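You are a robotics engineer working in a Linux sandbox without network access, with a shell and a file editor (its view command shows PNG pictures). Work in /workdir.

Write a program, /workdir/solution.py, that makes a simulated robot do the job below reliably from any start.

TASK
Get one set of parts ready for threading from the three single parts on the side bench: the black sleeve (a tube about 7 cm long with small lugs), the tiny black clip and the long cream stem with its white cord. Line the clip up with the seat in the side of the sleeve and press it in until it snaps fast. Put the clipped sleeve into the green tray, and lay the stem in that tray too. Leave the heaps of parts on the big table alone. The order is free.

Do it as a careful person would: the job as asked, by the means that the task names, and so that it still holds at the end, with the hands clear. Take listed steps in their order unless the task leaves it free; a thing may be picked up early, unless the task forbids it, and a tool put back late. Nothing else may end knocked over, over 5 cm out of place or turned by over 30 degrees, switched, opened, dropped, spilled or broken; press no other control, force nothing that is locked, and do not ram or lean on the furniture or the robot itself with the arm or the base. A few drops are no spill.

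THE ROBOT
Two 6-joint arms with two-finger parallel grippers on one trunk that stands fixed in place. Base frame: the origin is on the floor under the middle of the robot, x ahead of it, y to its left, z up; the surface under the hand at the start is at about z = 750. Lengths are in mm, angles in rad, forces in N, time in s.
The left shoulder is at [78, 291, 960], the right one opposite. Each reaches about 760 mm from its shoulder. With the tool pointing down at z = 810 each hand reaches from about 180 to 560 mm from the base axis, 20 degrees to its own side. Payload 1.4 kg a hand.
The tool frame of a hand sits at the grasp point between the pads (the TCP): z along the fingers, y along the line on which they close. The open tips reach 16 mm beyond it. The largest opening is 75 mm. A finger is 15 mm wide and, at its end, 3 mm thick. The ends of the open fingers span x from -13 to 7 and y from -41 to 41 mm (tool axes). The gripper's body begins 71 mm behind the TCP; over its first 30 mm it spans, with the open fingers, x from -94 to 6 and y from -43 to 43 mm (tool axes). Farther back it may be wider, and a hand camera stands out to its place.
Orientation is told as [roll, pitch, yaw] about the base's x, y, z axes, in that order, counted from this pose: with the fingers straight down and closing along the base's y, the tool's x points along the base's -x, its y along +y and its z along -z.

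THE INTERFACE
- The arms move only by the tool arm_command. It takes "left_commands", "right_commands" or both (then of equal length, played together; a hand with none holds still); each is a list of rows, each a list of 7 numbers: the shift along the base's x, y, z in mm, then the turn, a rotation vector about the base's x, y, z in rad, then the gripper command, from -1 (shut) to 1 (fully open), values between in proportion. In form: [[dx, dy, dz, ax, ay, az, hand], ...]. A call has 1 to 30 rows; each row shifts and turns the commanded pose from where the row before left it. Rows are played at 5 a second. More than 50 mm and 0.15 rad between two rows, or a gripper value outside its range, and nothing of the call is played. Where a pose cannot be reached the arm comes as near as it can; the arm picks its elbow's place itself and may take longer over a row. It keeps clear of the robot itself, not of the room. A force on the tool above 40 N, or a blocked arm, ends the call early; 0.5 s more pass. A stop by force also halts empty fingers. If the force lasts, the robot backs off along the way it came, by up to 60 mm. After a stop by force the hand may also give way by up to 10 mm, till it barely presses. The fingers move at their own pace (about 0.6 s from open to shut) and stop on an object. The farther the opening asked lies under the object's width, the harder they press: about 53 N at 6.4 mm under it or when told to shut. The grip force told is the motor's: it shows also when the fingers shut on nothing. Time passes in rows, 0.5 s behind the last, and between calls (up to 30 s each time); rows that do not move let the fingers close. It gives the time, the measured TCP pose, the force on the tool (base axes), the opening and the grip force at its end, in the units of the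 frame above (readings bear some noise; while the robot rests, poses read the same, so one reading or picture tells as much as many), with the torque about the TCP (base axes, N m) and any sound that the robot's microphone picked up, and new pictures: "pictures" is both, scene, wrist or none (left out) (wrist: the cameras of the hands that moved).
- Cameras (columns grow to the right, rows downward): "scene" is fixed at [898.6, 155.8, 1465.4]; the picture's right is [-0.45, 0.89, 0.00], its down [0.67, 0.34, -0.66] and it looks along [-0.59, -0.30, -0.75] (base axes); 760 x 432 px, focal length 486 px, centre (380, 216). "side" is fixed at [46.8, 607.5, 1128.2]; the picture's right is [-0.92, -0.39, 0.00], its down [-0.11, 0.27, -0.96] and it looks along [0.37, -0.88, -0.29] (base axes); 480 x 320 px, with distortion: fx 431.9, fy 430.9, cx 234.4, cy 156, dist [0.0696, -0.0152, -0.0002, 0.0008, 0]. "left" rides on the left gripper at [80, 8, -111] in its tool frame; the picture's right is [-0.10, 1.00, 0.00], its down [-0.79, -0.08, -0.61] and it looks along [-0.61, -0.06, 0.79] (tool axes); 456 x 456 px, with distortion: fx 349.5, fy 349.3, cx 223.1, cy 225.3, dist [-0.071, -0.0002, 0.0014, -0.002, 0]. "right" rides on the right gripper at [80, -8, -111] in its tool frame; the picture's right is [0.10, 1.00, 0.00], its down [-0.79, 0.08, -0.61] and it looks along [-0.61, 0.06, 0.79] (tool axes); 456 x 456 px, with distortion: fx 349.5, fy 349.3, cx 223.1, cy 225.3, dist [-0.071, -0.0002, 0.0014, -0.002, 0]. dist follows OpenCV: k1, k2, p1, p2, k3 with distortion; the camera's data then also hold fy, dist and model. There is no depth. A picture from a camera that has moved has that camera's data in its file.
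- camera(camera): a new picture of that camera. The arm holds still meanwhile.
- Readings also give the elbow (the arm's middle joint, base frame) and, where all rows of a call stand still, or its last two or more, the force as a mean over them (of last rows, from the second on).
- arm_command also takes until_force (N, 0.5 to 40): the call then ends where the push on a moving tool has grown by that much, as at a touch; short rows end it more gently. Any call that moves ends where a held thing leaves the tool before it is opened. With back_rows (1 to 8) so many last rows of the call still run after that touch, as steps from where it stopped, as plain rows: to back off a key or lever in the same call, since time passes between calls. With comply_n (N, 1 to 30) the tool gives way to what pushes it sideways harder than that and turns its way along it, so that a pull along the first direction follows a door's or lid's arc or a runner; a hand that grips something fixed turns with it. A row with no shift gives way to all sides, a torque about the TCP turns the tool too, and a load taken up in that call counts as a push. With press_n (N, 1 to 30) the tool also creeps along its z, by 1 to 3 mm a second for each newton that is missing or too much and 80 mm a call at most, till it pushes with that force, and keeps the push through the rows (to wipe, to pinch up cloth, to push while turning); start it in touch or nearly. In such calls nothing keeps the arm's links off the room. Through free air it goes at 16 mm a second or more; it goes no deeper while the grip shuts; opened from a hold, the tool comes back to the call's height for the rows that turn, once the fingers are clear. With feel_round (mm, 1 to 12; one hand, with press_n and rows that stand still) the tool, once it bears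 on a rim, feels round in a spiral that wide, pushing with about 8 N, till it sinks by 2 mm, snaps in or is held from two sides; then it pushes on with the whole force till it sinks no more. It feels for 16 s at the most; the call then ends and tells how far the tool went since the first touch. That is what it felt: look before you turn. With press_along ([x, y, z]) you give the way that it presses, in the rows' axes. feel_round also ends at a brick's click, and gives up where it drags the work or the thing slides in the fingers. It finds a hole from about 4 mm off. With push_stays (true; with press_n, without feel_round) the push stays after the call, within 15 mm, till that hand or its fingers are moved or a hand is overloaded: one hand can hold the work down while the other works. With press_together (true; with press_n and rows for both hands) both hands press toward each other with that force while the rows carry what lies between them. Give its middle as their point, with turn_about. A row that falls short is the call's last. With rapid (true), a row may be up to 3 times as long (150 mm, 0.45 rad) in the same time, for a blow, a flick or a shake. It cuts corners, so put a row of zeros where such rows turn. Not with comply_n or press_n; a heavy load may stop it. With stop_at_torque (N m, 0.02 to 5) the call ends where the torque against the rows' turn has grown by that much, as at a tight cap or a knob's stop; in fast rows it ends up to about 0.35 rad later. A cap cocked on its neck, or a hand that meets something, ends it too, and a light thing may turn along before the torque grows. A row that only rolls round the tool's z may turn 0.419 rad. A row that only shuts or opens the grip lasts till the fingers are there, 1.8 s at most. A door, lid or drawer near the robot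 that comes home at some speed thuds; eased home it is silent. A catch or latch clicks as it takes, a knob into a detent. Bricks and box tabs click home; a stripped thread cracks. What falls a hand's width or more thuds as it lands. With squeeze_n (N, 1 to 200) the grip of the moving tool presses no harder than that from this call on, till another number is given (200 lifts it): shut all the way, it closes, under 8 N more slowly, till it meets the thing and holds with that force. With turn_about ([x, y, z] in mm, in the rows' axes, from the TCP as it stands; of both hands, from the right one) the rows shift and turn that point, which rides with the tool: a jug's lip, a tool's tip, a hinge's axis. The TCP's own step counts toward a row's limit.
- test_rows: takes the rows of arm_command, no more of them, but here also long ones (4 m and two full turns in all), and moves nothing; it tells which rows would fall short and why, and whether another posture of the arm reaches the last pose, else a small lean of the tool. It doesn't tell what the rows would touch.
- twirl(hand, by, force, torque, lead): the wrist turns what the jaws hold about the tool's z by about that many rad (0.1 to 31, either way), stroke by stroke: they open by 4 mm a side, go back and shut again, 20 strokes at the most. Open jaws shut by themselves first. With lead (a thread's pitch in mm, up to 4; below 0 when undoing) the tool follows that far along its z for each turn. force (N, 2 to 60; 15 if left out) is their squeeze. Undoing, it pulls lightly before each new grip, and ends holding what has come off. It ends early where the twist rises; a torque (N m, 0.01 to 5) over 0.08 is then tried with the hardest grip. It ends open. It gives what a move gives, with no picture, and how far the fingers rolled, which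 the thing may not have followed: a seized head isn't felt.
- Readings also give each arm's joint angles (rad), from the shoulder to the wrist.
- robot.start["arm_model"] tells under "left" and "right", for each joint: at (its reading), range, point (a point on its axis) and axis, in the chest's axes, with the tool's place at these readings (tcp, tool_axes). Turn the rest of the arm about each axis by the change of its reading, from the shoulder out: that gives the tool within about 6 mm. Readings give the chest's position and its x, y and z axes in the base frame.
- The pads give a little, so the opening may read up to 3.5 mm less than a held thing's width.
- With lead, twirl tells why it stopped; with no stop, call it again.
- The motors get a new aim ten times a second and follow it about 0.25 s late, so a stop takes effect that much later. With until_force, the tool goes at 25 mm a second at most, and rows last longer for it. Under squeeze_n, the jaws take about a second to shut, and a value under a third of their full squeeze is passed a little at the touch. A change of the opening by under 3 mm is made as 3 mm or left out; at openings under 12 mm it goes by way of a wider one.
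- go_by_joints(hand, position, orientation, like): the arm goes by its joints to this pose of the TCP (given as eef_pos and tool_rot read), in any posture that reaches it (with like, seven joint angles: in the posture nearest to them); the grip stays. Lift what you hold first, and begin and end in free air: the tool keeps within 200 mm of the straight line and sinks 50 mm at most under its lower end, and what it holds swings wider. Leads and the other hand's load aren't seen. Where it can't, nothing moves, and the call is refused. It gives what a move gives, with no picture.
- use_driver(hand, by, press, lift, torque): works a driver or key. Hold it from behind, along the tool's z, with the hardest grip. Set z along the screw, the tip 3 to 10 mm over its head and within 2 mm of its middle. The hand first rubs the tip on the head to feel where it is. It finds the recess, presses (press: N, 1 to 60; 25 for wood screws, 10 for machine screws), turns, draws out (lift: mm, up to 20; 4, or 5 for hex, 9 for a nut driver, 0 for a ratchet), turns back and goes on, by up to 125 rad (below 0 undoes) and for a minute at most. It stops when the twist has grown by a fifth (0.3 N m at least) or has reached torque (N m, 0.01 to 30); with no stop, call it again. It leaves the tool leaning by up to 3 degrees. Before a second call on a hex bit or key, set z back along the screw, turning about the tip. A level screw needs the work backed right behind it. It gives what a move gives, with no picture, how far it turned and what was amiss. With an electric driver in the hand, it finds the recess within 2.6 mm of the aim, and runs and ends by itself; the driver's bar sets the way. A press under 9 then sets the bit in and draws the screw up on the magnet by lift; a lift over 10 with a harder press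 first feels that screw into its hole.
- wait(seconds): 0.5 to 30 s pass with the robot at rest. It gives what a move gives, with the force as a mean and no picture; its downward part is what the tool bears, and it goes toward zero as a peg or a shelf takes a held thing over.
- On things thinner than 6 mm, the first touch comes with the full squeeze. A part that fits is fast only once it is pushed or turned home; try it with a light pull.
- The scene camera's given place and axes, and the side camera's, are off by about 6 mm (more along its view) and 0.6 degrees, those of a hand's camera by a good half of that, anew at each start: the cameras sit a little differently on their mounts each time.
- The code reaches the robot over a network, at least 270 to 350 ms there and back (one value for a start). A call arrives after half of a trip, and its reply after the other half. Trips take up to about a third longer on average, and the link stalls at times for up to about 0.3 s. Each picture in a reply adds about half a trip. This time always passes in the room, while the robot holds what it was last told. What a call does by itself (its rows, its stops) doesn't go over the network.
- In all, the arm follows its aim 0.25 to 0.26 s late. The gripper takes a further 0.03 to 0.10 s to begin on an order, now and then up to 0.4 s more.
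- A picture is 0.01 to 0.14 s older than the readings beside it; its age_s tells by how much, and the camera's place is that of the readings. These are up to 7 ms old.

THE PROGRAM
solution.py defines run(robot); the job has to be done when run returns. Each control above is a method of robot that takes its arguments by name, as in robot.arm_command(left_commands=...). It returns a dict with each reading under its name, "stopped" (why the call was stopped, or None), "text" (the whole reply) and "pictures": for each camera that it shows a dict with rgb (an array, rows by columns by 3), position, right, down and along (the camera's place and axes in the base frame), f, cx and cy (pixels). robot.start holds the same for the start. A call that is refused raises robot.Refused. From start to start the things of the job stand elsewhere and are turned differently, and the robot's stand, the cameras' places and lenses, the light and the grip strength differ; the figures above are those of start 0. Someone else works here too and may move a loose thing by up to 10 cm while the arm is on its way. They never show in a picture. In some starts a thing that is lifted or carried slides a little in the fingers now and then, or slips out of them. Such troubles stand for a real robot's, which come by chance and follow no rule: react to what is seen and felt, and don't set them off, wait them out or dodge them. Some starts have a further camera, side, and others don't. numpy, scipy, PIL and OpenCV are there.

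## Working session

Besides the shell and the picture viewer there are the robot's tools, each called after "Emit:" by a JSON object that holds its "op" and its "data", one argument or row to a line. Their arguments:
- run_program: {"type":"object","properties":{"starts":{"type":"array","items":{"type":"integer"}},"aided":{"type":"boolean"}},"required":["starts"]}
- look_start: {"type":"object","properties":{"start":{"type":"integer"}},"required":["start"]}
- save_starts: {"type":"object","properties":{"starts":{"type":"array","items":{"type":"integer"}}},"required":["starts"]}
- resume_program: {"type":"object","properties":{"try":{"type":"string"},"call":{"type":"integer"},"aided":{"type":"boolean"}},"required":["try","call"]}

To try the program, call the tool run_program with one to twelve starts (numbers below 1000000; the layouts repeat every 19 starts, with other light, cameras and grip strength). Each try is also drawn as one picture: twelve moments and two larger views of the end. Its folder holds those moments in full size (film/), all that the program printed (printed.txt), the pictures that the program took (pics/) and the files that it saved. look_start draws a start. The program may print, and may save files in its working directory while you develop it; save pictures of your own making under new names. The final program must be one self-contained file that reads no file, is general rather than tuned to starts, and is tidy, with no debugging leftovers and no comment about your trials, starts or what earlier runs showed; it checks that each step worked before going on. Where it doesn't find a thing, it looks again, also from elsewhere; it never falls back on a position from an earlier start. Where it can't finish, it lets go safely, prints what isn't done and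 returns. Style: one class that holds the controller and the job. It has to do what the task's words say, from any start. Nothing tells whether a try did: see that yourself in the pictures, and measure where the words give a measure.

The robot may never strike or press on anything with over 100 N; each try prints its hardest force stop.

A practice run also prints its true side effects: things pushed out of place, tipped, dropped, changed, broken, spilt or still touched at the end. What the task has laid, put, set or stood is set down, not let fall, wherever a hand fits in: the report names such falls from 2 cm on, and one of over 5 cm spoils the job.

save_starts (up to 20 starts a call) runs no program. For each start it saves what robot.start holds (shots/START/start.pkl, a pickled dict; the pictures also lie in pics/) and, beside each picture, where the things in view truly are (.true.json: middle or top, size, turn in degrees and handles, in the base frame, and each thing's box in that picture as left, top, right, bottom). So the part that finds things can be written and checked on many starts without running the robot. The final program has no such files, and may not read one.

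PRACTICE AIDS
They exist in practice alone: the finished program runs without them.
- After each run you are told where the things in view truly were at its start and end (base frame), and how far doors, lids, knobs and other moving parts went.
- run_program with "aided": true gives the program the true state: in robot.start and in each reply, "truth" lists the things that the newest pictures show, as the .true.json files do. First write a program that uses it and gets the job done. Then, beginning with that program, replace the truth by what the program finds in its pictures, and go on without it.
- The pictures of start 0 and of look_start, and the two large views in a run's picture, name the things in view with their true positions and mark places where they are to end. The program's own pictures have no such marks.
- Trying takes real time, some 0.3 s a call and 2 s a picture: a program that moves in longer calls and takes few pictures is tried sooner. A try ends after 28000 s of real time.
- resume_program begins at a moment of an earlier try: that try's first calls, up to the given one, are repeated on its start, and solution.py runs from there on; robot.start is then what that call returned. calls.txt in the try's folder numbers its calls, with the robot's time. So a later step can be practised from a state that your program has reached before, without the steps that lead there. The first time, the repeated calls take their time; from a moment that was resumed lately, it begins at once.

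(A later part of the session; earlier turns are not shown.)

View /workdir/v/b.png

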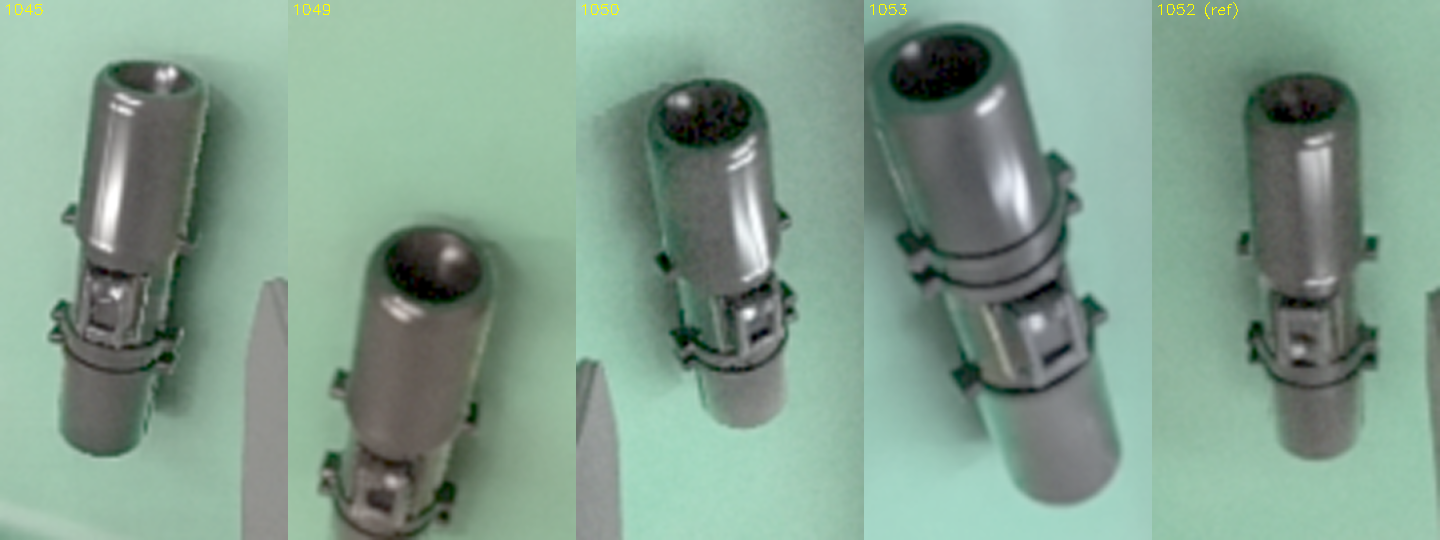

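```bash
cd /workdir && sed -n 1,420p solution.py
```

```text
"""Snap the clip into the sleeve, then lay the sleeve and the stem in the green tray.

Lengths are in mm, angles in rad. The pose of a thing is [x, y, z, roll, pitch, yaw] in the base
frame; its shape is a list of convex parts, each given by its corner points.
"""
import collections
import contextlib
import itertools
import re
from types import SimpleNamespace

import cv2
import numpy as np
from scipy.ndimage import map_coordinates
from scipy.optimize import least_squares
from scipy.spatial.transform import Rotation

TABLE = 750.0
UP = np.array([0.0, 0.0, 1.0])
FINGERS_DOWN = np.diag([-1.0, 1.0, -1.0])
HANDS = ("left", "right")
JOINTS = [0, 1, 3, 4, 5, 6]                      # the readings that belong to real joints
STIFFNESS = np.array([80e3, 80e3, 80e3, 10e3, 10e3, 10e3])    # N mm / rad
BLOCKED = 34.0                                   # a hand that trails its command farther has met something
FULL_GAP = 75.0
CRUISE = 835.0                                   # fingertip height that clears the tray
HEADROOM = 72.0                                  # lift that takes a thing from the table over the tray's wall
PARK_HEIGHT = 940.0
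TIP = np.array([1.4, 0.0, 16.0])                 # middle of the fingers' ends, tool frame
WRIST = np.array([-44.0, 0.0, -240.0])           # end of the forearm, tool frame
MOTOR = np.array([-115.0, 0.0, -235.0])          # the wrist's motor, tool frame
BODY = np.array([-44.0, 0.0, -125.0])            # middle of the gripper's body, tool frame
CAMERA = np.array([80.0, 0.0, -111.0])
TRUNK_FRONT, TRUNK_TOP = 178.0, 870.0


# ---------------------------------------------------------------- geometry

def turn(vector):
    return Rotation.from_rotvec(vector).as_matrix()


def turn_between(start, end):
    return Rotation.from_matrix(end @ start.T).as_rotvec()


def heading(yaw):
    return np.array([np.cos(yaw), np.sin(yaw), 0.0])


def wrap(angle, period=2 * np.pi):
    return (angle + period / 2) % period - period / 2


def attitude(yaw, lean=(0, 0, 0)):
    """Tool axes: fingers down, turned by yaw, then leaned by a rotation vector."""
    return turn(lean) @ turn(yaw * UP) @ FINGERS_DOWN


def yaw_and_lean(axes):
    """The inverse of attitude."""
    axis = np.cross(UP, -axes[:, 2])
    lean = axis / np.sinc(np.arccos(np.clip(-axes[2, 2], -1, 1)) / np.pi)
    level = turn(-lean) @ axes
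    return np.arctan2(-level[1, 0], -level[0, 0]), lean


def led(pose, lead):
    """A (position, axes) pair moved on by a shift and a turn."""
    return pose[0] + lead[:3], turn(lead[3:]) @ pose[1]


def axes_of(pose):
    return Rotation.from_euler("xyz", pose[3:]).as_matrix()


def placed(parts, pose):
    axes = axes_of(pose)
    return [part @ axes.T + pose[:3] for part in parts]


def local(points, pose):
    return (points - pose[:3]) @ axes_of(pose)


def raised(pose, height):
    return pose + (0, 0, height, 0, 0, 0)


def carried(pose, old, new):
    """The pose that lies to a level thing at new as this one lies to it at old."""
    x, y, _ = new[:3] + axes_of(new) @ local(pose[:3], old)
    return np.r_[x, y, pose[2:5], pose[5] + new[5] - old[5]]


def box(xs, ys, zs):
    return np.array(list(itertools.product(xs, ys, zs)), float)


def tube(*rings):
    """A body round the x axis, from its (x, radius) rings."""
    a = np.linspace(0, 2 * np.pi, 36, endpoint=False)
    return np.vstack([np.c_[np.full(len(a), x), r * np.cos(a), r * np.sin(a)] for x, r in rings])


def rod(start, end, radius):
    directions = np.array([d / np.linalg.norm(d) for d in box(*[(-1, 0, 1)] * 3) if d.any()])
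    return np.vstack([start + radius * directions, end + radius * directions])


def rounded_plate(half_x, half_y, radius, z):
    a = np.linspace(0, np.pi / 2, 5)
    corner = np.c_[half_x - radius + radius * np.cos(a), half_y - radius + radius * np.sin(a)]
    ring = np.vstack([corner * signs for signs in itertools.product((1, -1), repeat=2)])
    return np.c_[ring, np.full(len(ring), z)]


def fingertips(gap):
    """The last 20 mm of both fingers, tool frame."""
    return [np.vstack([box((6.6, -3.85), (s * gap / 2, s * (gap / 2 + 2.8)), (16,)),
                       box((6.6, -24.9), (s * gap / 2, s * (gap / 2 + 6.3)), (-4,))]) for s in (-1, 1)]


def finger_roots(gap):
    """The rest of both fingers and the gripper's body, tool frame."""
    roots = [np.vstack([box((6.6, -25), (s * gap / 2, s * (gap / 2 + 6.3)), (-4,)),
                        box((6.6, -80), (s * gap / 2, s * (gap / 2 + 34)), (-60,))]) for s in (-1, 1)]
    return roots + [box((10, -94), (-75, 75), (-56, -75))]


def box_distance(points, pose, half):
    """How far points lie outside a level rectangle, seen from above; inside counts negative."""
    beyond = abs(local(points, pose)[..., :2]) - half
    return np.linalg.norm(np.maximum(beyond, 0), axis=-1) + np.minimum(beyond.max(-1), 0)


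# ---------------------------------------------------------------- the things

SLEEVE = ([tube((-34, 8.4), (-6.65, 8.4)), tube((-6.65, 7.5), (15.2, 7.5)), tube((15.2, 7.5), (34, 7.7))]
          + [tube((x - 0.8, 8.8), (x + 0.8, 8.8)) for x in (10.6, 15.2)]
          + [box((x - 0.8, x + 0.8), (-11.1, 11.1), (-2.2, 2.2)) for x in (-8.4, 10.6, 15.2)]
          + [box((-4, 8.1), (-4.2, 4.2), (0, 8.1))])
SLEEVE_RADIUS = 8.4
LUG_ROLL = 0.72                                  # how far a sleeve has rolled that leans on its lugs
SEAT = np.array([2.0, 0.0, 6.8])                 # where the loose clip's foot rests on the sleeve
CLIP = [box((-6, 6), (-4, 4), (-2.5, 2.5))]
CLIP_HEIGHT = 5.0
CLIP_FOOT = 2.0                                  # how far the held clip stands out of the fingers
PRESS_GAP = 3.0                                  # fingertips this far apart bear on both sides of the clip
BLUR_DEPTH = 2.0                                 # blur shrinks a dark figure, so it seems this much lower
TRAY_HALF = np.array([170.0, 100.0])
TRAY_HEIGHT = 45.0
TRAY_FLOOR = 2.5
TRAY = [np.vstack([rounded_plate(174.7, 104.7, 19, z) for z in (42, TRAY_HEIGHT)]),
        np.vstack([rounded_plate(170, 100, 16, 42), rounded_plate(166.5, 96.5, 14.5, 0)])]
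STEM_RADIUS = 3.5
SHAFT_LENGTH = 202.0                             # the stem's cream part
STEM_LENGTH = 225.0                              # from the head's end to the end of the white tip
CORD_FREE = 1045.0                               # height of the stem's head at which the cord clears the tray
EASY_REACH = 600.0                               # how far from a shoulder the tray is still easy to fill
ELBOW_ROOM = 100.0                               # how far from the tray the sleeve is laid on the table
CRAMPED = 800.0                                  # cost from which on a pose is shunned
GLARE = 238.0                                    # brightness from which on a colour is washed out
CORD_CONTRAST = 0.3                              # how much whiter than the rim a cord on it looks, as a logarithm
UNSEEN = 0.1                                     # chance that ground out of the picture is taken
MOST_TRIES, MOST_ROUNDS = 12, 48                 # tries of one step, and of all steps together

# How far from a shoulder each thing is looked for.
RANGES = {"clip": 600, "sleeve": 690, "stem": 780, "tray": 780}
# The share of its outline that has to fit the picture: to know a thing, and to follow it between the fingers.
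FIT_TO_KNOW = {"clip": 0.37, "sleeve": 0.48}
FIT_TO_FOLLOW = {"clip": 0.19, "sleeve": 0.41}

# A grip is [x, y, z, lean, yaw] in the axes of the thing; grips and resting places carry a cost.
LEANS = (0.0, 0.17, -0.17, 0.35, -0.35, 0.5, -0.5)
FLIPS = (0.0, np.pi)
TRAY_GRIPS = ([(1.5 * abs(x) + 400 * abs(lean), np.array([x, side * 98.5, 24, lean, flip]))
               for x in range(-140, 141, 20) for side in (-1, 1) for lean in LEANS for flip in FLIPS]
              + [(150 + 1.5 * abs(y), np.array([side * 168.5, y, 24, 0, np.pi / 2 + flip]))
                 for y in (-30, 0, 30) for side in (-1, 1) for flip in FLIPS])
STEM_GRIPS = [(0.2 * abs(x - 80) + 300 * abs(lean), np.array([x, 0, -3, lean, flip]))
              for x in range(50, 171, 15) for lean in LEANS for flip in FLIPS]
SLEEVE_GRIPS = [(cost + 500 * abs(lean), np.array([x - 3.4 * np.cos(flip), 0, -6, lean, flip]))
                for cost, x in ((0, -23), (400, 29)) for lean in LEANS for flip in FLIPS]


def in_hand(pose, grip):
    """The hand's pose for a grip on a thing."""
    axes = axes_of(pose)
    return pose[:3] + axes @ grip[:3], axes @ turn(grip[4] * UP) @ attitude(0, (0, -grip[3], 0))


def clears_trunk(tip, axes, spare):
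    """Whether the hand in this pose keeps so far off the trunk, also while it feels for a floor below."""
    x, _, z = ((np.vstack([CAMERA, box((6, -94), (-50, 50), (-71,))]) - TIP) @ axes.T + tip).T
    return ((x > TRUNK_FRONT + spare) | (z > TRUNK_TOP + 40)).all()


def clears_tray(tip, axes, tray):
    """Whether the hand in this pose stays off the tray's walls, with its fingers a little open."""
    for part in fingertips(30) + finger_roots(30):
        corners = (part - TIP) @ axes.T + tip
        points = np.linspace(corners[:, None], corners[None], 9).reshape(-1, 3)
        distance = box_distance(points[points[:, 2] < TABLE + TRAY_HEIGHT + 8], tray, TRAY_HALF)
        if not ((distance > 10).all() or (distance < -18).all()):
            return False
    return True


def in_tray(tray, x, y, z, roll, yaw):
    return np.r_[tray[:3] + axes_of(tray) @ (x, y, z + TRAY_FLOOR), roll, 0, tray[5] + yaw]


def lies_in(pose, tray):
    return box_distance(pose[:3], tray, TRAY_HALF) < 0


def stem_rests(tray):
    """Poses for the stem along the tray, with room for the cord in front of its head."""
    return [(0.3 * abs(y) + 300 * abs(roll), in_tray(tray, -92 * np.cos(flip), y, STEM_RADIUS, roll, flip))
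            for y in (-55, -30, 30, 55) for flip in FLIPS for roll in LEANS]


def sleeve_rests(tray):
    """Poses for the sleeve on the tray's floor."""
    rests = [(300 * abs(roll), in_tray(tray, x, y, SLEEVE_RADIUS, roll, yaw))
             for x in range(-130, 131, 26) for y in range(-60, 61, 20)
             for yaw in np.arange(8) * np.pi / 4 for roll in LEANS]
    return [(cost, rest) for cost, rest in rests
            if box_distance(stretch(rest, -36, 36), tray, TRAY_HALF).max() < -35]


def rests_after_shift(rests, old, new):
    """The rests once the tray has gone from old to new: those in it go along, those close to it are lost."""
    return ([(cost, carried(rest, old, new)) for cost, rest in rests if lies_in(rest, old)]
            + [(cost, rest) for cost, rest in rests
               if min(box_distance(rest[:3], tray, TRAY_HALF) for tray in (old, new)) > ELBOW_ROOM])


def stretch(pose, start, end):
    """Points along the x axis of a thing."""
    return pose[:3] + np.outer(np.linspace(start, end, 15), heading(pose[5]))


def stem_pose(ends):
    """The stem's pose: at the end of its head, with x along the shaft."""
    dx, dy, _ = ends[1] - ends[0]
    return np.r_[ends[0, :2], TABLE + STEM_RADIUS, 0, 0, np.arctan2(dy, dx)]


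def end_for_end(stem):
    return stem + np.r_[SHAFT_LENGTH * heading(stem[5]), 0, 0, np.pi]


# ---------------------------------------------------------------- pictures

def make_view(picture):
    """A picture with its camera model and the colour measures that tell the things apart."""
    u, _, vt = np.linalg.svd(np.array([picture["right"], picture["down"], picture["along"]], float).T)
    matrix = np.array([[picture["f"], 0, picture["cx"]],
                       [0, picture.get("fy", picture["f"]), picture["cy"]], [0, 0, 1]], float)
    rgb = cv2.GaussianBlur(np.asarray(picture["rgb"], np.float32), (0, 0), 0.6)
    r, g, b = np.log(cv2.GaussianBlur(rgb, (0, 0), 0.8) + 8).transpose(2, 0, 1)
    ridge = cv2.morphologyEx(r, cv2.MORPH_TOPHAT, disc(21)) > 0.3
    reddish = (r - g > np.clip(0.4 * np.percentile(r - g, 85), 0.04, 0.12)) | (rgb[..., 0] > GLARE)
    return SimpleNamespace(
        eye=np.array(picture["position"], float), axes=u @ vt, matrix=matrix,
        lens=np.array(picture.get("dist", [0] * 5), float), size=np.array(rgb.shape[1::-1]), hidden=[],
        rgb=rgb, warm=rgb @ np.float32([1, 0.2, -0.35]), orange=rgb @ np.float32([1, 0, -0.8]),
        bright=g, yellow=2 * g - r - b, green=(g - r > 0.12 + 0.1 * ridge) & (g - b > 0.05),
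        wood=reddish & (g - b > 0.08))


def project(view, points):
    q = (np.atleast_2d(points) - view.eye) @ view.axes
    x, y = (q[:, :2] / np.maximum(q[:, 2:], 5)).T.clip(-1.5, 1.5)
    k1, k2, p1, p2, k3 = view.lens
    r = x * x + y * y
    bent = np.c_[x * k + 2 * p1 * x * y + p2 * (r + 2 * x * x), y * k + p1 * (r + 2 * y * y) + 2 * p2 * x * y]
    return bent * np.diag(view.matrix)[:2] + view.matrix[:2, 2]


def on_plane(view, pixels, z):
    flat = cv2.undistortPoints(np.array(pixels, float).reshape(-1, 1, 2), view.matrix, view.lens)[:, 0]
    rays = np.c_[flat, np.ones(len(flat))] @ view.axes.T
    return view.eye + rays * ((z - view.eye[2]) / np.minimum(rays[:, 2:], -1e-3))


def silhouette(view, parts):
    mask = np.zeros(view.size[::-1], np.uint8)
    for part in parts:
        cv2.fillConvexPoly(mask, cv2.convexHull(project(view, part).round().astype(np.int32)), 1)
    return mask


def disc(diameter):
    return cv2.getStructuringElement(cv2.MORPH_ELLIPSE, (int(diameter) | 1,) * 2)


def grown(mask, pixels):
    return cv2.dilate(mask.astype(np.uint8), disc(2 * pixels + 1)) > 0


def pixels_per_mm(view):
    return view.matrix[0, 0] / max(view.eye[2] - TABLE, 100)


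def patches(view, mask, z, ground, whole=False):
    """The mask's connected patches that have the ground round them, measured on a level plane."""
    count, labels, stats, _ = cv2.connectedComponentsWithStats(mask.astype(np.uint8))
    for k in range(1, count):
        left, top, width, height, area = stats[k]
        if area < 5 or (whole and min(left, top, *(view.size - (left + width, top + height))) < 2):
            continue
        window = np.s_[max(top - 8, 0):top + height + 8, max(left - 8, 0):left + width + 8]
        own = labels[window] == k
        ring = grown(own, 6) & ~grown(own, 3)
        if ground[window][ring].mean() < 0.55:
            continue
        rows, columns = np.nonzero(labels == k)
        points = on_plane(view, np.c_[columns, rows], z)
        spread, directions = np.linalg.eigh(np.cov(points[:, :2].T))
        yield SimpleNamespace(
            points=points, middle=points.mean(0), yaw=np.arctan2(directions[1, 1], directions[0, 1]),
            length=np.sqrt(12 * spread[1]), width=np.sqrt(12 * max(spread[0], 0)), pixels=(rows, columns))


def find_black_parts(view):
    """Poses at which the picture may show the sleeve and the clip, the likeliest first."""
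    shade = view.orange / np.maximum(
        cv2.morphologyEx(view.orange, cv2.MORPH_CLOSE, disc(34 * pixels_per_mm(view))), 10)
    mask = (shade < 0.58) & ~grown(silhouette(view, view.hidden) | view.green, 2)
    found = {"sleeve": [], "clip": []}
    for patch in patches(view, mask, TABLE + 5, view.wood, whole=True):
        for name, length, width, z in (("sleeve", 72, 20, SLEEVE_RADIUS), ("clip", 12, 8.5, CLIP_HEIGHT / 2)):
            misfit = (np.hypot(np.log(patch.length / length), 0.7 * np.log((patch.width + 1) / (width + 1)))
                      + 0.5 * shade[patch.pixels].min())
            if misfit < (0.45 if name == "sleeve" else 0.8):
                middle = on_plane(view, project(view, patch.middle), TABLE + z)[0]
                found[name].append((misfit, np.r_[middle, 0, 0, patch.yaw]))
    return {name: [pose for _, pose in sorted(hits, key=lambda hit: hit[0])] for name, hits in found.items()}


def sample(view, image, points):
    """The image's values where the picture shows these points; zero beyond its edges."""
    pixels = project(view, points.reshape(-1, 3))
    return map_coordinates(image, pixels.T[::-1], float, order=1).reshape(points.shape[:-1])


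def cream_stretches(view):
    """The two ends of each straight cream-coloured stretch on the wood, the longest first."""
    scale = pixels_per_mm(view)
    yellow = np.where(grown(view.green, 2), np.percentile(view.yellow, 25), view.yellow)
    bright, yellow, blue = (
        cv2.morphologyEx(cv2.GaussianBlur(image, (0, 0), max(0.5, scale)), cv2.MORPH_TOPHAT, disc(22 * scale))
        for image in (view.bright, yellow, np.log(view.rgb[..., 2] + 8)))
    glare = cv2.morphologyEx(np.uint8((view.rgb[..., 1] > GLARE) & (blue > 0.1)), cv2.MORPH_OPEN, disc(4 * scale + 1))
    mask = ((bright > 0.17) & (yellow > 0.045) | (glare > 0)) & ~grown(silhouette(view, view.hidden) | view.green, 2)
    stretches = []
    for patch in sorted(patches(view, mask, TABLE + STEM_RADIUS, view.wood), key=lambda patch: -patch.length):
        if 35 < patch.length < 260 and patch.width < min(18, patch.length / 3):
            along = (patch.points - patch.middle) @ heading(patch.yaw)
            stretches.append(patch.middle + np.outer([along.min(), along.max()], heading(patch.yaw)))
    return stretches


def breadth(view, pose, start, end):
    """A measure of how broad the bright thing is that lies along this part of the pose's x axis."""
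    across = np.outer(np.linspace(-12, 12, 49), heading(pose[5] + np.pi / 2))
    profile = sample(view, view.rgb[..., 1], stretch(pose, start, end)[:, None] + across).mean(0)
    return np.maximum(profile / max(profile[:3].mean(), profile[-3:].mean(), 1) - 1, 0).sum() + 1e-6


def find_stems(view):
    """Poses at which the picture may show the stem; one of its ends has to lie in the open.

    The head is broader than the shaft and ends in the thin cord; the other end goes on in the white tip.
    """
    lit = cv2.morphologyEx(view.bright, cv2.MORPH_CLOSE, disc(22 * pixels_per_mm(view)))
    open_ground = (lit > np.percentile(view.bright, 75) - 0.9) & ~grown(silhouette(view, view.hidden) | view.green, 2)
    stems = []
    for ends in cream_stretches(view):
        shaft, verdicts = min(np.linalg.norm(ends[1] - ends[0]) - 25, 35), []
        for pose in (stem_pose(ends), stem_pose(ends[::-1])):
            if sample(view, open_ground, stretch(pose, -13, 0)).min() > 0.5:
                step = breadth(view, pose, 3, 22) - breadth(view, pose, -18, -5)
                headness = np.clip(step / breadth(view, pose, shaft, shaft + 20) - 0.62, -0.4, 0.5)
                verdicts.append((abs(headness), pose if headness > 0 else end_for_end(pose)))
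        if verdicts:
            stems.append(max(verdicts, key=lambda verdict: verdict[0])[1])
    return stems


def fit_tray(view, patch, guesses):
    """Fit the tray to a green patch, from the first of the guesses that cover it best; gives its pose or None."""
    shown = (silhouette(view, view.hidden) == 0) & (view.green | view.wood | (view.rgb[..., 1] < GLARE))

    def overlap(pose):
        covered = silhouette(view, placed(TRAY, pose)) > 0
        return np.count_nonzero(covered & patch & shown) / max(np.count_nonzero((covered | patch) & shown), 1)

    image = 200 - 160 * cv2.GaussianBlur(view.green.astype(np.float32), (0, 0), 1.0)
    overlaps = np.array([overlap(guess) for guess in guesses])
    guess = guesses[np.argmax(overlaps > overlaps.max() - 0.012)]
    pose, share = fit_outline(view, image, lambda pose: placed(TRAY, pose), guess, (8, 8, 3, 0, 0, 0.1), 25, step=4)
    return pose if share > 0.3 and overlap(pose) > 0.65 else None


def find_trays(view):
    """The pose of the tray in a list, if the picture shows at least one end of it."""
    mask = cv2.morphologyEx(view.green.astype(np.uint8), cv2.MORPH_OPEN, disc(5))
    _, labels, stats, _ = cv2.connectedComponentsWithStats(mask)
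    for k in 1 + np.argsort(-stats[1:, cv2.CC_STAT_AREA])[:2]:
        points, guesses = on_plane(view, np.argwhere(labels == k)[::7, ::-1], TABLE + TRAY_HEIGHT)[:, :2], []
        for yaw in np.arange(0, np.pi, np.pi / 24):
            axes = turn(yaw * UP)[:2, :2]
            low, high = (points @ axes).min(0) + TRAY_HALF + 5, (points @ axes).max(0) - TRAY_HALF - 5
            guesses += [np.r_[axes @ middle, TABLE + 2, 0, 0, yaw] for middle in itertools.product(*zip(low, high))]
        if (pose := fit_tray(view, labels == k, guesses)) is not None:
```

```bash
cd /workdir && sed -n 420,960p solution.py
```

```text
        if (pose := fit_tray(view, labels == k, guesses)) is not None:
            return [pose]
    return []


def refit_tray(view, tray, reach):
    """The tray's pose within reach of a known one, from as much of its walls as the picture shows, or None."""
    shifts = sorted(box(*[np.linspace(-reach, reach, 9)] * 2, (0,)) @ axes_of(tray).T, key=np.linalg.norm)
    return fit_tray(view, view.green, [tray + np.r_[shift, 0, 0, 0] for shift in shifts])


def tray_is_at(view, pose):
    """Whether the picture shows next to no green outside this pose of the tray, and no wood inside it."""
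    figure, margin = silhouette(view, placed(TRAY, pose)) > 0, 14 * pixels_per_mm(view)
    brown = view.wood & (view.orange > 0.5 * view.rgb[..., 0])
    wrong = (view.green & ~grown(figure, margin)) | (brown & ~grown(~figure, margin))
    wrong = cv2.morphologyEx(wrong.astype(np.uint8), cv2.MORPH_OPEN, disc(5))
    return wrong.sum() <= 0.03 * figure.sum()


def thin_and_white(view):
    blue = view.rgb[..., 2]
    return cv2.morphologyEx(blue, cv2.MORPH_TOPHAT, disc(7)) > 0.17 * blue


def clutter(view):
    """Where the picture shows something other than wood or the tray, the thin white cord included."""
    return grown((thin_and_white(view) | ~view.wood) & ~grown(view.green, 3), 4)


def survey(views, unfit, unseen):
    """A function that gives for points the chance that they are of no use; unfit masks such ground in a picture.

    Where the robot hides the ground in the first picture, the others overrule it. Beyond them all, unseen holds.
    """
    ranks = [3.0 + unfit(views[0]) - 2 * silhouette(views[0], views[0].hidden)]
    ranks += [(3.0 + unfit(view)) * (silhouette(view, view.hidden) == 0) for view in views[1:]]
    return lambda points: np.interp(np.max([sample(view, rank, points) for view, rank in zip(views, ranks)], 0),
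                                    range(5), (unseen, 0, 1, 0, 1))


def cord_hangs_out(view, tray):
    """Whether the picture shows a thin white line that crosses the tray's rim."""
    tray = refit_tray(view, tray, 36)
    if tray is None:
        return False
    corners = sorted(rounded_plate(172, 102, 17, TRAY_HEIGHT), key=lambda corner: np.arctan2(*corner[:2]))
    rim = np.vstack([np.linspace(a, b, round(np.linalg.norm(b - a))) for a, b in zip(corners, np.roll(corners, -1, 0))])
    on_and_beyond, window = np.array(placed([rim, rim * (1.025, 1.04, 1)], tray)), np.ones((1, 15))
    white = np.log(view.rgb.min(2) + 8)
    profiles = np.maximum(sample(view, white, on_and_beyond), np.median(white[view.green]))
    shown = cv2.erode(sample(view, silhouette(view, view.hidden) == 0, on_and_beyond), window)
    peaks = shown * cv2.morphologyEx(profiles, cv2.MORPH_TOPHAT, window)
    return cv2.dilate(peaks, window).min(0).max() > CORD_CONTRAST


def tray_contents(view):
    """The names of the things that the picture shows with the tray's green round them."""
    green = cv2.morphologyEx(view.green.astype(np.uint8), cv2.MORPH_OPEN, disc(5))
    if not green.any():
        return set()
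    red, shade, _ = (view.rgb / np.median(view.rgb[view.green], 0)).transpose(2, 0, 1)
    inside = cv2.morphologyEx(green, cv2.MORPH_CLOSE, disc(30 * pixels_per_mm(view)), borderValue=0) > 0
    inside &= ~view.green & ~grown(silhouette(view, view.hidden), 3)
    names = set()
    for name, mask, length, width in (("sleeve", shade < 0.6, 40, 10), ("stem", red > 1.35, 60, 4)):
        for patch in patches(view, grown(mask & inside, 1), TABLE + 6, view.green):
            if patch.length > length and patch.width > width:
                names.add(name)
    return names


def grain(view):
    """The fine pattern of the wood, and where the picture shows it well."""
    level = np.log(view.rgb.sum(2) + 20)
    pattern = level - cv2.GaussianBlur(level, (0, 0), 5)
    usable = ~grown(~view.wood | (silhouette(view, view.hidden) > 0), 12)
    return (128 + 1200 * pattern).clip(0, 255).astype(np.uint8), usable


def fit_tilt(first, second):
    """The turn that sets two views right, from how the table's grain moves between them, or None."""
    (pattern, usable), (other, other_usable) = grain(first), grain(second)
    rows, columns = np.indices(pattern.shape)
    ground = on_plane(first, np.c_[columns.ravel(), rows.ravel()], TABLE)
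    lookup = project(second, ground).astype(np.float32).reshape(*pattern.shape, 2)
    usable &= cv2.remap(other_usable.astype(np.uint8), lookup, None, cv2.INTER_NEAREST) > 0
    usable &= np.linalg.norm(ground - first.eye, axis=1).reshape(pattern.shape) < 2 * (first.eye[2] - TABLE)
    other = cv2.remap(other, lookup, None, cv2.INTER_LINEAR)
    marks = cv2.goodFeaturesToTrack(pattern, 400, 0.002, 9, blockSize=9,
                                    mask=cv2.erode(usable.astype(np.uint8), disc(21), borderValue=0))
    if marks is None:
        return None
    there = cv2.calcOpticalFlowPyrLK(pattern, other, marks, None, winSize=(25, 25), maxLevel=2)[0]
    back = cv2.calcOpticalFlowPyrLK(other, pattern, there, None, winSize=(25, 25), maxLevel=2)[0]
    sure = np.linalg.norm(back - marks, axis=2)[:, 0] < 0.5
    if sure.sum() < 25:
        return None
    rays = on_plane(first, marks[sure], TABLE) - first.eye
    pixels = project(second, on_plane(first, there[sure], TABLE))
    spread = np.array([0.08, 0.08, 8, 0.01, 0.01, 0.01, 0.07, 0.07, 0.07])

    def misfit(values):
        x = values * spread
        normal = turn((x[0], x[1], 0)) @ UP
        points = rays * ((TABLE + x[2] - first.eye[2]) / (rays @ normal))[:, None]
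        moved = (points - turn(x[6:]) @ (second.eye - first.eye)) @ turn(x[3:6]) + second.eye
        return np.r_[(project(second, moved) - pixels).ravel(), 0.3 * values]

    fit = least_squares(misfit, np.zeros(9), loss="soft_l1", f_scale=1)
    fit = least_squares(misfit, fit.x, loss="cauchy", f_scale=0.3)
    if (np.hypot(*fit.fun[:-9].reshape(-1, 2).T) < 0.7).sum() < 25:
        return None
    return -(fit.x * spread)[[0, 1, 8]]


def outside(polygon, pixels):
    """How far each pixel lies outside a convex polygon."""
    edges = np.roll(polygon, -1, 0) - polygon
    normals = np.c_[edges[:, 1], -edges[:, 0]] / np.maximum(np.hypot(*edges.T), 1e-9)[:, None]
    return (pixels @ normals.T - (normals * polygon).sum(1)).max(1)


def outline(view, parts, step):
    """Visible samples of the parts' common outline: two corner numbers, a blend and the normal."""
    pixels = [project(view, part) for part in parts]
    hulls = [cv2.convexHull(p.astype(np.float32), returnPoints=False)[:, 0] for p in pixels]
    polygons = [p[hull] for p, hull in zip(pixels, hulls)]
    covers = [cv2.convexHull(project(view, part).astype(np.float32))[:, 0] for part in view.hidden]
    samples, first = [], 0
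    for polygon, hull, part in zip(polygons, hulls, parts):
        edges = np.roll(polygon, -1, 0) - polygon
        lengths = np.hypot(*edges.T)
        marks = np.r_[0, np.cumsum(lengths)]
        arc = np.arange(step / 2, marks[-1], step)
        i = np.searchsorted(marks, arc) - 1
        blend = (arc - marks[i]) / lengths[i]
        at = polygon[i] + edges[i] * blend[:, None]
        normals = np.c_[edges[i, 1], -edges[i, 0]] / lengths[i, None]
        seen = ((at > 4) & (at < view.size - 5)).all(1)
        for other in polygons:
            if other is not polygon:
                seen &= (outside(other, at) > 0) & (outside(other, at + 2 * normals) > 0.5)
        for cover in covers:
            seen &= (outside(cover, at) > 2.5) & (outside(cover, at + 3 * normals) > 2.5)
        samples.append(np.c_[first + hull[i], first + np.roll(hull, -1)[i], blend, normals][seen])
        first += len(part)
    samples = np.vstack(samples)
    return samples[:, 0].astype(int), samples[:, 1].astype(int), samples[:, 2:3], samples[:, 3:]


def nearest_edges(image, at, normals, reach):
    """Distance along each normal to the best dark-to-bright edge, and that edge's strength."""
    steps = np.arange(-reach - 1, reach + 1.01, 0.5)
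    profile = 0
    for side in (-0.7, 0, 0.7):
        p = (at + side * normals[:, ::-1] * (-1, 1))[:, None] + steps[:, None] * normals[:, None]
        profile = profile + map_coordinates(image, [p[..., 1], p[..., 0]], order=1, mode="nearest") / 3
    slope, steps = profile[:, 2:] - profile[:, :-2], steps[1:-1]
    merit = slope / np.sqrt(np.maximum(profile[:, 1:-1], 0) + 40) * np.exp(-0.3 * (steps / reach) ** 2)
    i = np.argmax(merit[:, 1:-1], 1) + 1
    before, peak, after = (slope[np.arange(len(at)), i + k] for k in (-1, 0, 1))
    between = 0.5 * (before - after) / np.minimum(before - 2 * peak + after, -1e-6)
    return steps[i] + 0.5 * between.clip(-1, 1), peak


def fit_outline(view, image, shape, guess, spread, reach, step=1.5, keep=None):
    """Fit the parameters of shape to a dark figure's edges; gives them and the share that fits.

    spread is how far each parameter may be off the guess, reach how many pixels the outline may be.
    """
    guess, spread = np.array(guess, float), np.array(spread, float)
    free, x = np.nonzero(spread)[0], guess.copy()
    for radius in [r for r in (40, 25, 16, 12, 8, 5, 3, 2, 2) if r <= reach]:
        a, b, blend, normals = outline(view, shape(x), step)

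        def pixels(values):
            corners = np.vstack(shape(values))
            return project(view, corners[a] * (1 - blend) + corners[b] * blend)

        if len(a) and keep:
            kept = keep(pixels(x))
            a, b, blend, normals = a[kept], b[kept], blend[kept], normals[kept]
        if len(a) < 8:
            return guess, 0.0
        at = pixels(x)
        gaps, strength = nearest_edges(image, at, normals, radius)
        trust = ((strength - 2) / 8).clip(0, 1)
        slopes = np.array([((pixels(x + 1e-3 * np.diag(spread)[j]) - at) * normals).sum(1) * 1e3 for j in free]).T
        move = np.zeros(len(free))
        for softness in (radius, radius / 2, radius / 3, max(radius / 5, 0.5), max(radius / 5, 0.5)):
            weight = 1.5 * trust / (1 + ((gaps - slopes @ move) / softness) ** 2) ** 2
            move = np.linalg.solve(slopes.T @ (slopes * weight[:, None]) + np.eye(len(free)),
                                   slopes.T @ (weight * gaps) - (x - guess)[free] / spread[free])
        x[free] += move * spread[free]
    return x, float(np.mean((abs(gaps - slopes @ move) < 1) * trust))


def fit_part(view, name, guess, reach):
    """Fit the sleeve or the clip as it lies; gives its pose and the share of its outline that fits.

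    White highlights on the sleeve are dimmed first. The clip is too small to tell its own height.
    """
    if name == "clip":
        return fit_outline(view, view.warm, lambda pose: placed(CLIP, pose), guess, (10, 10, 0, 0, 0, 0.2), reach)
    tint = view.warm[view.wood].sum() / max(view.orange[view.wood].sum(), 1)
    dimmed = np.minimum(view.warm, 1.3 * tint * view.orange)
    guess = np.r_[guess[:3], LUG_ROLL * round(guess[3] / LUG_ROLL), 0, guess[5]]
    pose, share = fit_outline(view, dimmed, lambda pose: placed(SLEEVE, pose), guess, (10, 10, 3, 0.05, 0, 0.2), reach)
    pose[:3] += (view.eye - pose[:3]) * BLUR_DEPTH / (view.eye[2] - pose[2])
    return pose, share


def fit_any_way(view, name, guess):
    """Fits of the sleeve or the clip that begin from a rough guess, turned and shifted in several ways."""
    if name == "clip":
        return [fit_part(view, name, guess + (0, 0, 0, 0, 0, yaw), 5) for yaw in np.arange(4) * np.pi / 4]
    across = heading(guess[5] + np.pi / 2)
    return [fit_part(view, name, np.r_[guess[:3] + aside * across, roll, 0, guess[5] + flip], 16)
            for aside, roll in ((0, 0), (-3, 0), (3, 0), (0, -LUG_ROLL), (0, LUG_ROLL)) for flip in FLIPS]


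def dark_stretch(view, origin, direction, reach):
    """Where along a line the wood is hidden by something: from and to, counted from origin."""
    steps = np.arange(-reach, reach, 0.1)
    profile = sample(view, view.orange, origin + np.outer(steps, direction))
    slope = profile[8:] - profile[:-8]
    return steps[4 + slope.argmin()], steps[4 + slope.argmax()]


def near_tips(pixels):
    """Which of the fingers' pixels lie near their ends; these point up in a hand's picture."""
    return pixels[:, 1] < pixels[:, 1].min() + 38


# ---------------------------------------------------------------- the robot and its job

Plan = collections.namedtuple("Plan", "cost grip rest")
Sighting = collections.namedtuple("Sighting", "name outlook x y")
FAILED_FITS = (ValueError, cv2.error)            # what a picture raises that nothing can be fitted to


class Setback(Exception):
    """A step did not work out; the job lets go, looks again and tries anew."""


class OutOfReach(Setback):
    """The arm fell short; its next plan leaves more reach to spare."""


class Job:
    """Drives the two arms, one at a time, through the job.

    Places are those of the point between the fingertips; axes are the tool's true axes.
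    """

    def __init__(self, robot):
        self.robot = robot
        self.state = robot.start
        self.sounds = []
        self.arms = [self.describe_arm(name, robot.start["arm_model"][name]) for name in HANDS]
        for arm in self.arms:
            self.arm = arm
            arm.aim = self.read_pose()
        self.views = []
        self.scene_drop = 0.0
        self.sightings = {}
        self.mistakes = set()
        self.tray = None
        self.tray_home = None
        self.stowed = set()
        self.stem_in_tray = None
        self.clip_was_seated = False

    # ------------------------------------------------------------ readings and kinematics

    def describe_arm(self, name, model):
        chest = np.array(self.state["chest position"], float)
        chest_axes = np.array(self.state["chest axes"], float)
        hinges = np.array(model["axis"], float)[JOINTS] @ chest_axes
        pivots = np.array(model["point"])[JOINTS] @ chest_axes + chest
        u, _, vt = np.linalg.svd((np.array(model["tool_axes"], float) @ chest_axes).T)
        return SimpleNamespace(
            name=name, zero=np.array(model["at"])[JOINTS], limits=np.array(model["range"])[JOINTS],
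            pivots=pivots, hinges=hinges / np.linalg.norm(hinges, axis=1)[:, None],
            tcp=np.array(model["tcp"]) @ chest_axes + chest, tool=u @ vt,
            parking=np.array([pivots[0, 0] + 150, pivots[0, 1], PARK_HEIGHT]),
            grip=1.0, caution=0.0, lead=np.zeros(6), rising=np.zeros(6),
            tilt=np.zeros(3), fingers=np.zeros(3), mount=None, measured_at=None, load=None, taken_at=None)

    def for_each_arm(self, reckon):
        """What reckon gives for each arm in turn; the present arm stays the one at work."""
        present, results = self.arm, []
        for arm in self.arms:
            self.arm = arm
            results.append(reckon())
        self.arm = present
        return results

    def reading(self, name):
        return np.array(self.state[f"{self.arm.name}_{name}"], float)

    def read_pose(self):
        return self.reading("eef_pos"), axes_of(np.r_[0, 0, 0, self.reading("tool_rot")]) @ FINGERS_DOWN

    def bearing(self, point):
        x, y, _ = point - self.arm.pivots[0]
        return np.arctan2(y, x)

    def tilt_at(self, point):
        """The turn from the tool's axes as read to its true axes; it goes round with the shoulder."""
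        return turn(turn(self.bearing(point) * UP) @ self.arm.tilt)

    def pose(self):
        tcp, axes = self.read_pose()
        axes = self.tilt_at(tcp) @ axes
        return tcp + axes @ (TIP + self.arm.fingers), axes

    def as_read(self, tip, axes):
        tcp = tip - axes @ (TIP + self.arm.fingers)
        return tcp, self.tilt_at(tcp).T @ axes

    def kinematics(self, angles):
        """The TCP, the tool's axes and the Jacobian at these joint angles."""
        arm, rotation, shift, joints = self.arm, np.eye(3), np.zeros(3), []
        for pivot, hinge, own in zip(arm.pivots, arm.hinges, turn(arm.hinges * (angles - arm.zero)[:, None])):
            joints.append((rotation @ pivot + shift, rotation @ hinge))
            shift = shift + rotation @ (pivot - own @ pivot)
            rotation = rotation @ own
        tcp = rotation @ arm.tcp + shift
        pivots, hinges = np.transpose(joints, (1, 0, 2))
        return tcp, rotation @ arm.tool, np.c_[np.cross(hinges, tcp - pivots), hinges].T

    def reaches(self, tip, axes, spare=10):
        """Whether the arm can take this pose, with some reach and joint travel to spare and clear of the other."""
        arm = self.arm
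        if any(np.linalg.norm(tip[:2] - other.parking[:2]) < 175 for other in self.arms if other is not arm):
            return False
        tcp, axes = self.as_read(tip + (spare + arm.caution) * heading(self.bearing(tip)), axes)
        swing, roll = self.bearing(tcp), wrap(yaw_and_lean(axes)[0] - self.bearing(tcp))
        angles = np.r_[swing * arm.hinges[0, 2], 0.6, 1.5, 1.0, np.pi / 2, roll * arm.hinges[5, 2]]
        for _ in range(25):
            at, now, jacobian = self.kinematics(angles)
            step = np.linalg.lstsq(jacobian, np.r_[tcp - at, turn_between(now, axes)], rcond=1e-7)[0]
            if abs(step).max() < 1e-3:
                return bool((angles > arm.limits[:, 0] + 0.05).all() and (angles < arm.limits[:, 1] - 0.05).all())
            angles += step * min(1, 0.4 / abs(step).max())
        return False

    def leaned(self, pose, grip):
        """The hand's pose for holding a thing in the air: leaned outward about it, or lower, as reach demands."""
        tip, axes = in_hand(pose, grip)
        for drop, angle in itertools.product((0, 40, 80, 120), np.arange(0, 1.25, 0.1)):
            lean = turn(angle * heading(self.bearing(tip) - np.pi / 2))
            hand = pose[:3] + lean @ (tip - pose[:3]) - drop * UP, lean @ axes
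            if hand[0][2] > min(tip[2], CRUISE) - 1 and self.reaches(*hand, 25):
                return hand
        raise OutOfReach("the arm cannot lift so high")

    # ------------------------------------------------------------ motion

    def play(self, path, **options):
        """Lead the commanded pose through the (TCP, axes) of path, one row for each."""
        arm, rows = self.arm, []
        for tcp, axes in path:
            shift, spin = np.round(tcp - arm.aim[0], 1), np.round(turn_between(arm.aim[1], axes), 3)
            arm.aim = arm.aim[0] + shift, turn(spin) @ arm.aim[1]
            rows.append(np.r_[shift, spin, arm.grip].tolist())
        for first in range(0, len(rows), 30):
            self.state = self.robot.arm_command(**{f"{arm.name}_commands": rows[first:first + 30]}, **options)
            self.sounds += re.findall(r"heard: (.*)", self.state["text"])
            if self.state["stopped"] or ("out of reach" in self.state["text"] and np.array(rows)[:, :6].any()):
                arm.aim = self.read_pose()
                if self.state["stopped"]:
                    raise Setback(self.state["stopped"])
                raise OutOfReach(f"the {arm.name} arm fell short")

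    def lead(self):
        """How far the command is ahead of the tool: a shift and a turn."""
        (tcp, axes), aim = self.read_pose(), self.arm.aim
        return np.r_[aim[0] - tcp, turn_between(axes, aim[1])]

    def aim_for(self, tip, axes, lead):
        return led(self.as_read(tip, axes), lead)

    def line(self, start, end, step):
        """Even rows from one commanded pose to another, turning the way that the wrist can."""
        ends = []
        for tcp, axes in (start, end):
            yaw, lean = yaw_and_lean(axes)
            ends.append(np.r_[tcp, self.bearing(tcp) + wrap(yaw - self.bearing(tcp)), lean])
        change = ends[1] - ends[0]
        count = int(max(np.linalg.norm(change[:3]) / step, (abs(change[3]) + np.linalg.norm(change[4:])) / 0.12)) + 1
        return [(p[:3], attitude(p[3], p[4:])) for p in np.linspace(*ends, count + 1)[1:]]

    def move(self, tip, axes=None, step=25, free=True, tolerance=None):
        """Go straight to a pose; with a tolerance, correct till the fingertips are that near."""
        axes = self.pose()[1] if axes is None else axes
        for _ in range(4):
            self.play(self.line(self.arm.aim, self.aim_for(tip, axes, self.arm.lead), step))
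            if free and np.linalg.norm(self.lead()[:3]) > BLOCKED:
                self.hold(self.arm.lead)
                raise Setback("the hand has met something")
            if free:
                self.arm.lead = self.lead()
            if tolerance is None or np.linalg.norm(self.pose()[0] - tip) < tolerance:
                break

    def travel(self, tip, axes, height=CRUISE, tolerance=6):
        """Go to a pose by way of a safe height."""
        here = self.pose()[0]
        height = max(height, min(here[2], tip[2]))
        if here[2] < height - 8:
            self.move(np.r_[here[:2], height])
        if tip[2] < height - 8:
            self.move(np.r_[tip[:2], height], axes, step=35)
        self.move(tip, axes, step=35, tolerance=tolerance)

    def hold(self, lead):
        """Bring the command to this lead over the tool, which friction keeps where it is."""
        self.play(self.line(self.arm.aim, led(self.read_pose(), lead), 12))

    def ease(self, share):
        """After a stroke, take the command so far toward rising that the hand neither sinks nor lifts."""
        self.hold((1 - share) * self.lead() + share * self.arm.rising)

    def rise(self, height):
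        """Lift straight off: all joints are first brought to the verge of moving."""
        tcp, axes = led(self.read_pose(), self.arm.rising)
        self.play(self.line(self.arm.aim, (tcp, axes), 25) + self.line((tcp, axes), (tcp + height * UP, axes), 8))
        self.arm.lead = self.arm.rising = self.lead()

    def stroke(self, shift, axes):
        """Rise and come straight down again, to end shifted by this much and turned to these axes.

        Small moves stick in the joints; strokes that all run alike end where they are aimed.
        """
        end = self.arm.aim[0] + shift
        askew = turn_between(self.pose()[1], axes)
        turned = turn(askew * (abs(askew) > (0.015, 0.015, 0.03))) @ self.arm.aim[1]
        self.rise(15)
        aside = (end + 25 * UP + 8 * heading(self.bearing(end) + np.pi / 2), turned)
        self.play(self.line(self.arm.aim, aside, 25) + [aside]
                  + [(end + height * UP, turned) for height in (25, 25, 19, 14, 10, 7, 4.5, 2.5, 1, 0)])

    def descend(self, tip, axes, height=18, tolerance=5):
        """Come to just over a place. The last move is downward, so that friction is not taken for a touch."""
        self.move(tip + height * UP, axes, step=8, tolerance=tolerance)
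        self.move(tip + 4 * UP, axes, step=5)

    def touch_down(self, floor):
        """Lower the hand till it, or what it holds, meets a floor at about this fingertip height."""
        tip, axes = self.pose()
        for depth in range(6, 40, 6):
            self.move(np.r_[tip[:2], floor - depth], axes, step=4, free=False)
            if self.pose()[0][2] > floor - depth + 4:
                return self.hold(self.arm.lead)
        raise Setback("the hand felt no floor")

    def set_gap(self, gap):
        grip = round(min(2 * gap / FULL_GAP - 1, 1), 3)
        if grip != self.arm.grip:
            self.arm.grip = grip
            self.play([self.arm.aim] * 4)

    def park(self):
        """Put the arm beside the work, where it hides nothing."""
        if np.linalg.norm(self.pose()[0] - self.arm.parking) > 40:
            self.travel(self.arm.parking, attitude(0), tolerance=None)

    # ------------------------------------------------------------ looking

    def hand_parts(self):
        (tip, axes), gap = self.pose(), self.reading("finger_gap")
        return [(part - TIP) @ axes.T + tip for part in fingertips(gap) + finger_roots(gap)]

    def look(self):
        """A picture from the hand's camera, placed rigidly on the hand and with the fingers marked as hiding."""
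        arm, (tcp, axes) = self.arm, self.read_pose()
        view = make_view(self.robot.camera(camera=arm.name)["pictures"][arm.name])
        arm.mount = arm.mount or ((view.eye - tcp) @ axes, axes.T @ view.axes)
        axes = self.tilt_at(tcp) @ axes
        view.eye, view.axes, view.hidden = tcp + axes @ arm.mount[0], axes @ arm.mount[1], self.hand_parts()
        return view

    def arm_parts(self):
        (tip, axes), elbow = self.pose(), self.reading("elbow")
        wrist, motor, body, camera = (np.array([WRIST, MOTOR, BODY, CAMERA]) - TIP) @ axes.T + tip
        return self.hand_parts() + [rod(self.arm.pivots[1], elbow, 60), rod(elbow, wrist, 60),
                                    rod(wrist, motor, 65), rod(wrist, body, 70), rod(body, camera, 30)]

    def overview(self):
        """A picture from the scene camera, with both arms marked as hiding."""
        view = make_view(self.robot.camera(camera="scene")["pictures"]["scene"])
        view.eye -= self.scene_drop * UP
        view.hidden = [part for parts in self.for_each_arm(self.arm_parts) for part in parts]
        return view

    def fit_fingers(self, view):
        """How far the fingertips are off their supposed place in the picture just taken, and how sure that is."""
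        (tip, axes), shape = self.pose(), fingertips(self.reading("finger_gap"))
        bare = SimpleNamespace(**{**vars(view), "hidden": []})
        return fit_outline(bare, view.warm, lambda offset: [(part - TIP + offset) @ axes.T + tip for part in shape],
                           np.zeros(3), (3, 3, 3), 16, keep=near_tips)

    def measure_hand(self):
        """Over bare wood, with open fingers: find the hand's true tilt and its fingertips in the picture."""
        (tip, axes), views, fits = self.pose(), [], []
        roomy = heading(0) if tip[0] < TRUNK_FRONT + 120 else -heading(self.bearing(tip))
        for way in (None, axes[:, 1], axes[:, 0]):
            if way is not None:
                self.move(tip + way * np.copysign(40, way @ roomy), axes)
            views.append(self.look())
            fits.append(self.fit_fingers(views[-1]))
        tilts = [tilt for pair in itertools.combinations(views, 2) if (tilt := fit_tilt(*pair)) is not None]
        offset, share = max(fits, key=lambda fit: fit[1])
        if tilts:
            self.arm.tilt = self.arm.tilt + turn(-self.bearing(tip) * UP) @ np.mean(tilts, 0)
        if share > 0.7:
            self.arm.fingers = self.arm.fingers + offset
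        if tilts and share > 0.7:
            self.arm.measured_at = tip
        self.move(tip, axes)

    def outlooks(self):
        """Pictures of the bench: first the scene camera's, then the hands' from above."""
        self.for_each_arm(self.park)
        yield self.overview()
        for arm in self.arms:
            self.arm, inward = arm, -np.sign(arm.pivots[0][1])
            for swing in (1.0, 0.5, 0.0):
                tip = np.r_[arm.pivots[0][:2], PARK_HEIGHT] + 340 * heading(inward * swing)
                self.travel(tip, attitude(inward * swing), tolerance=None)
                self.set_gap(FULL_GAP)
                yield self.look()
            self.park()

    def distance(self, pose):
        """How far a thing lies from the nearer shoulder, seen from above."""
        return min(np.linalg.norm(pose[:2] - arm.pivots[0][:2]) for arm in self.arms)
```

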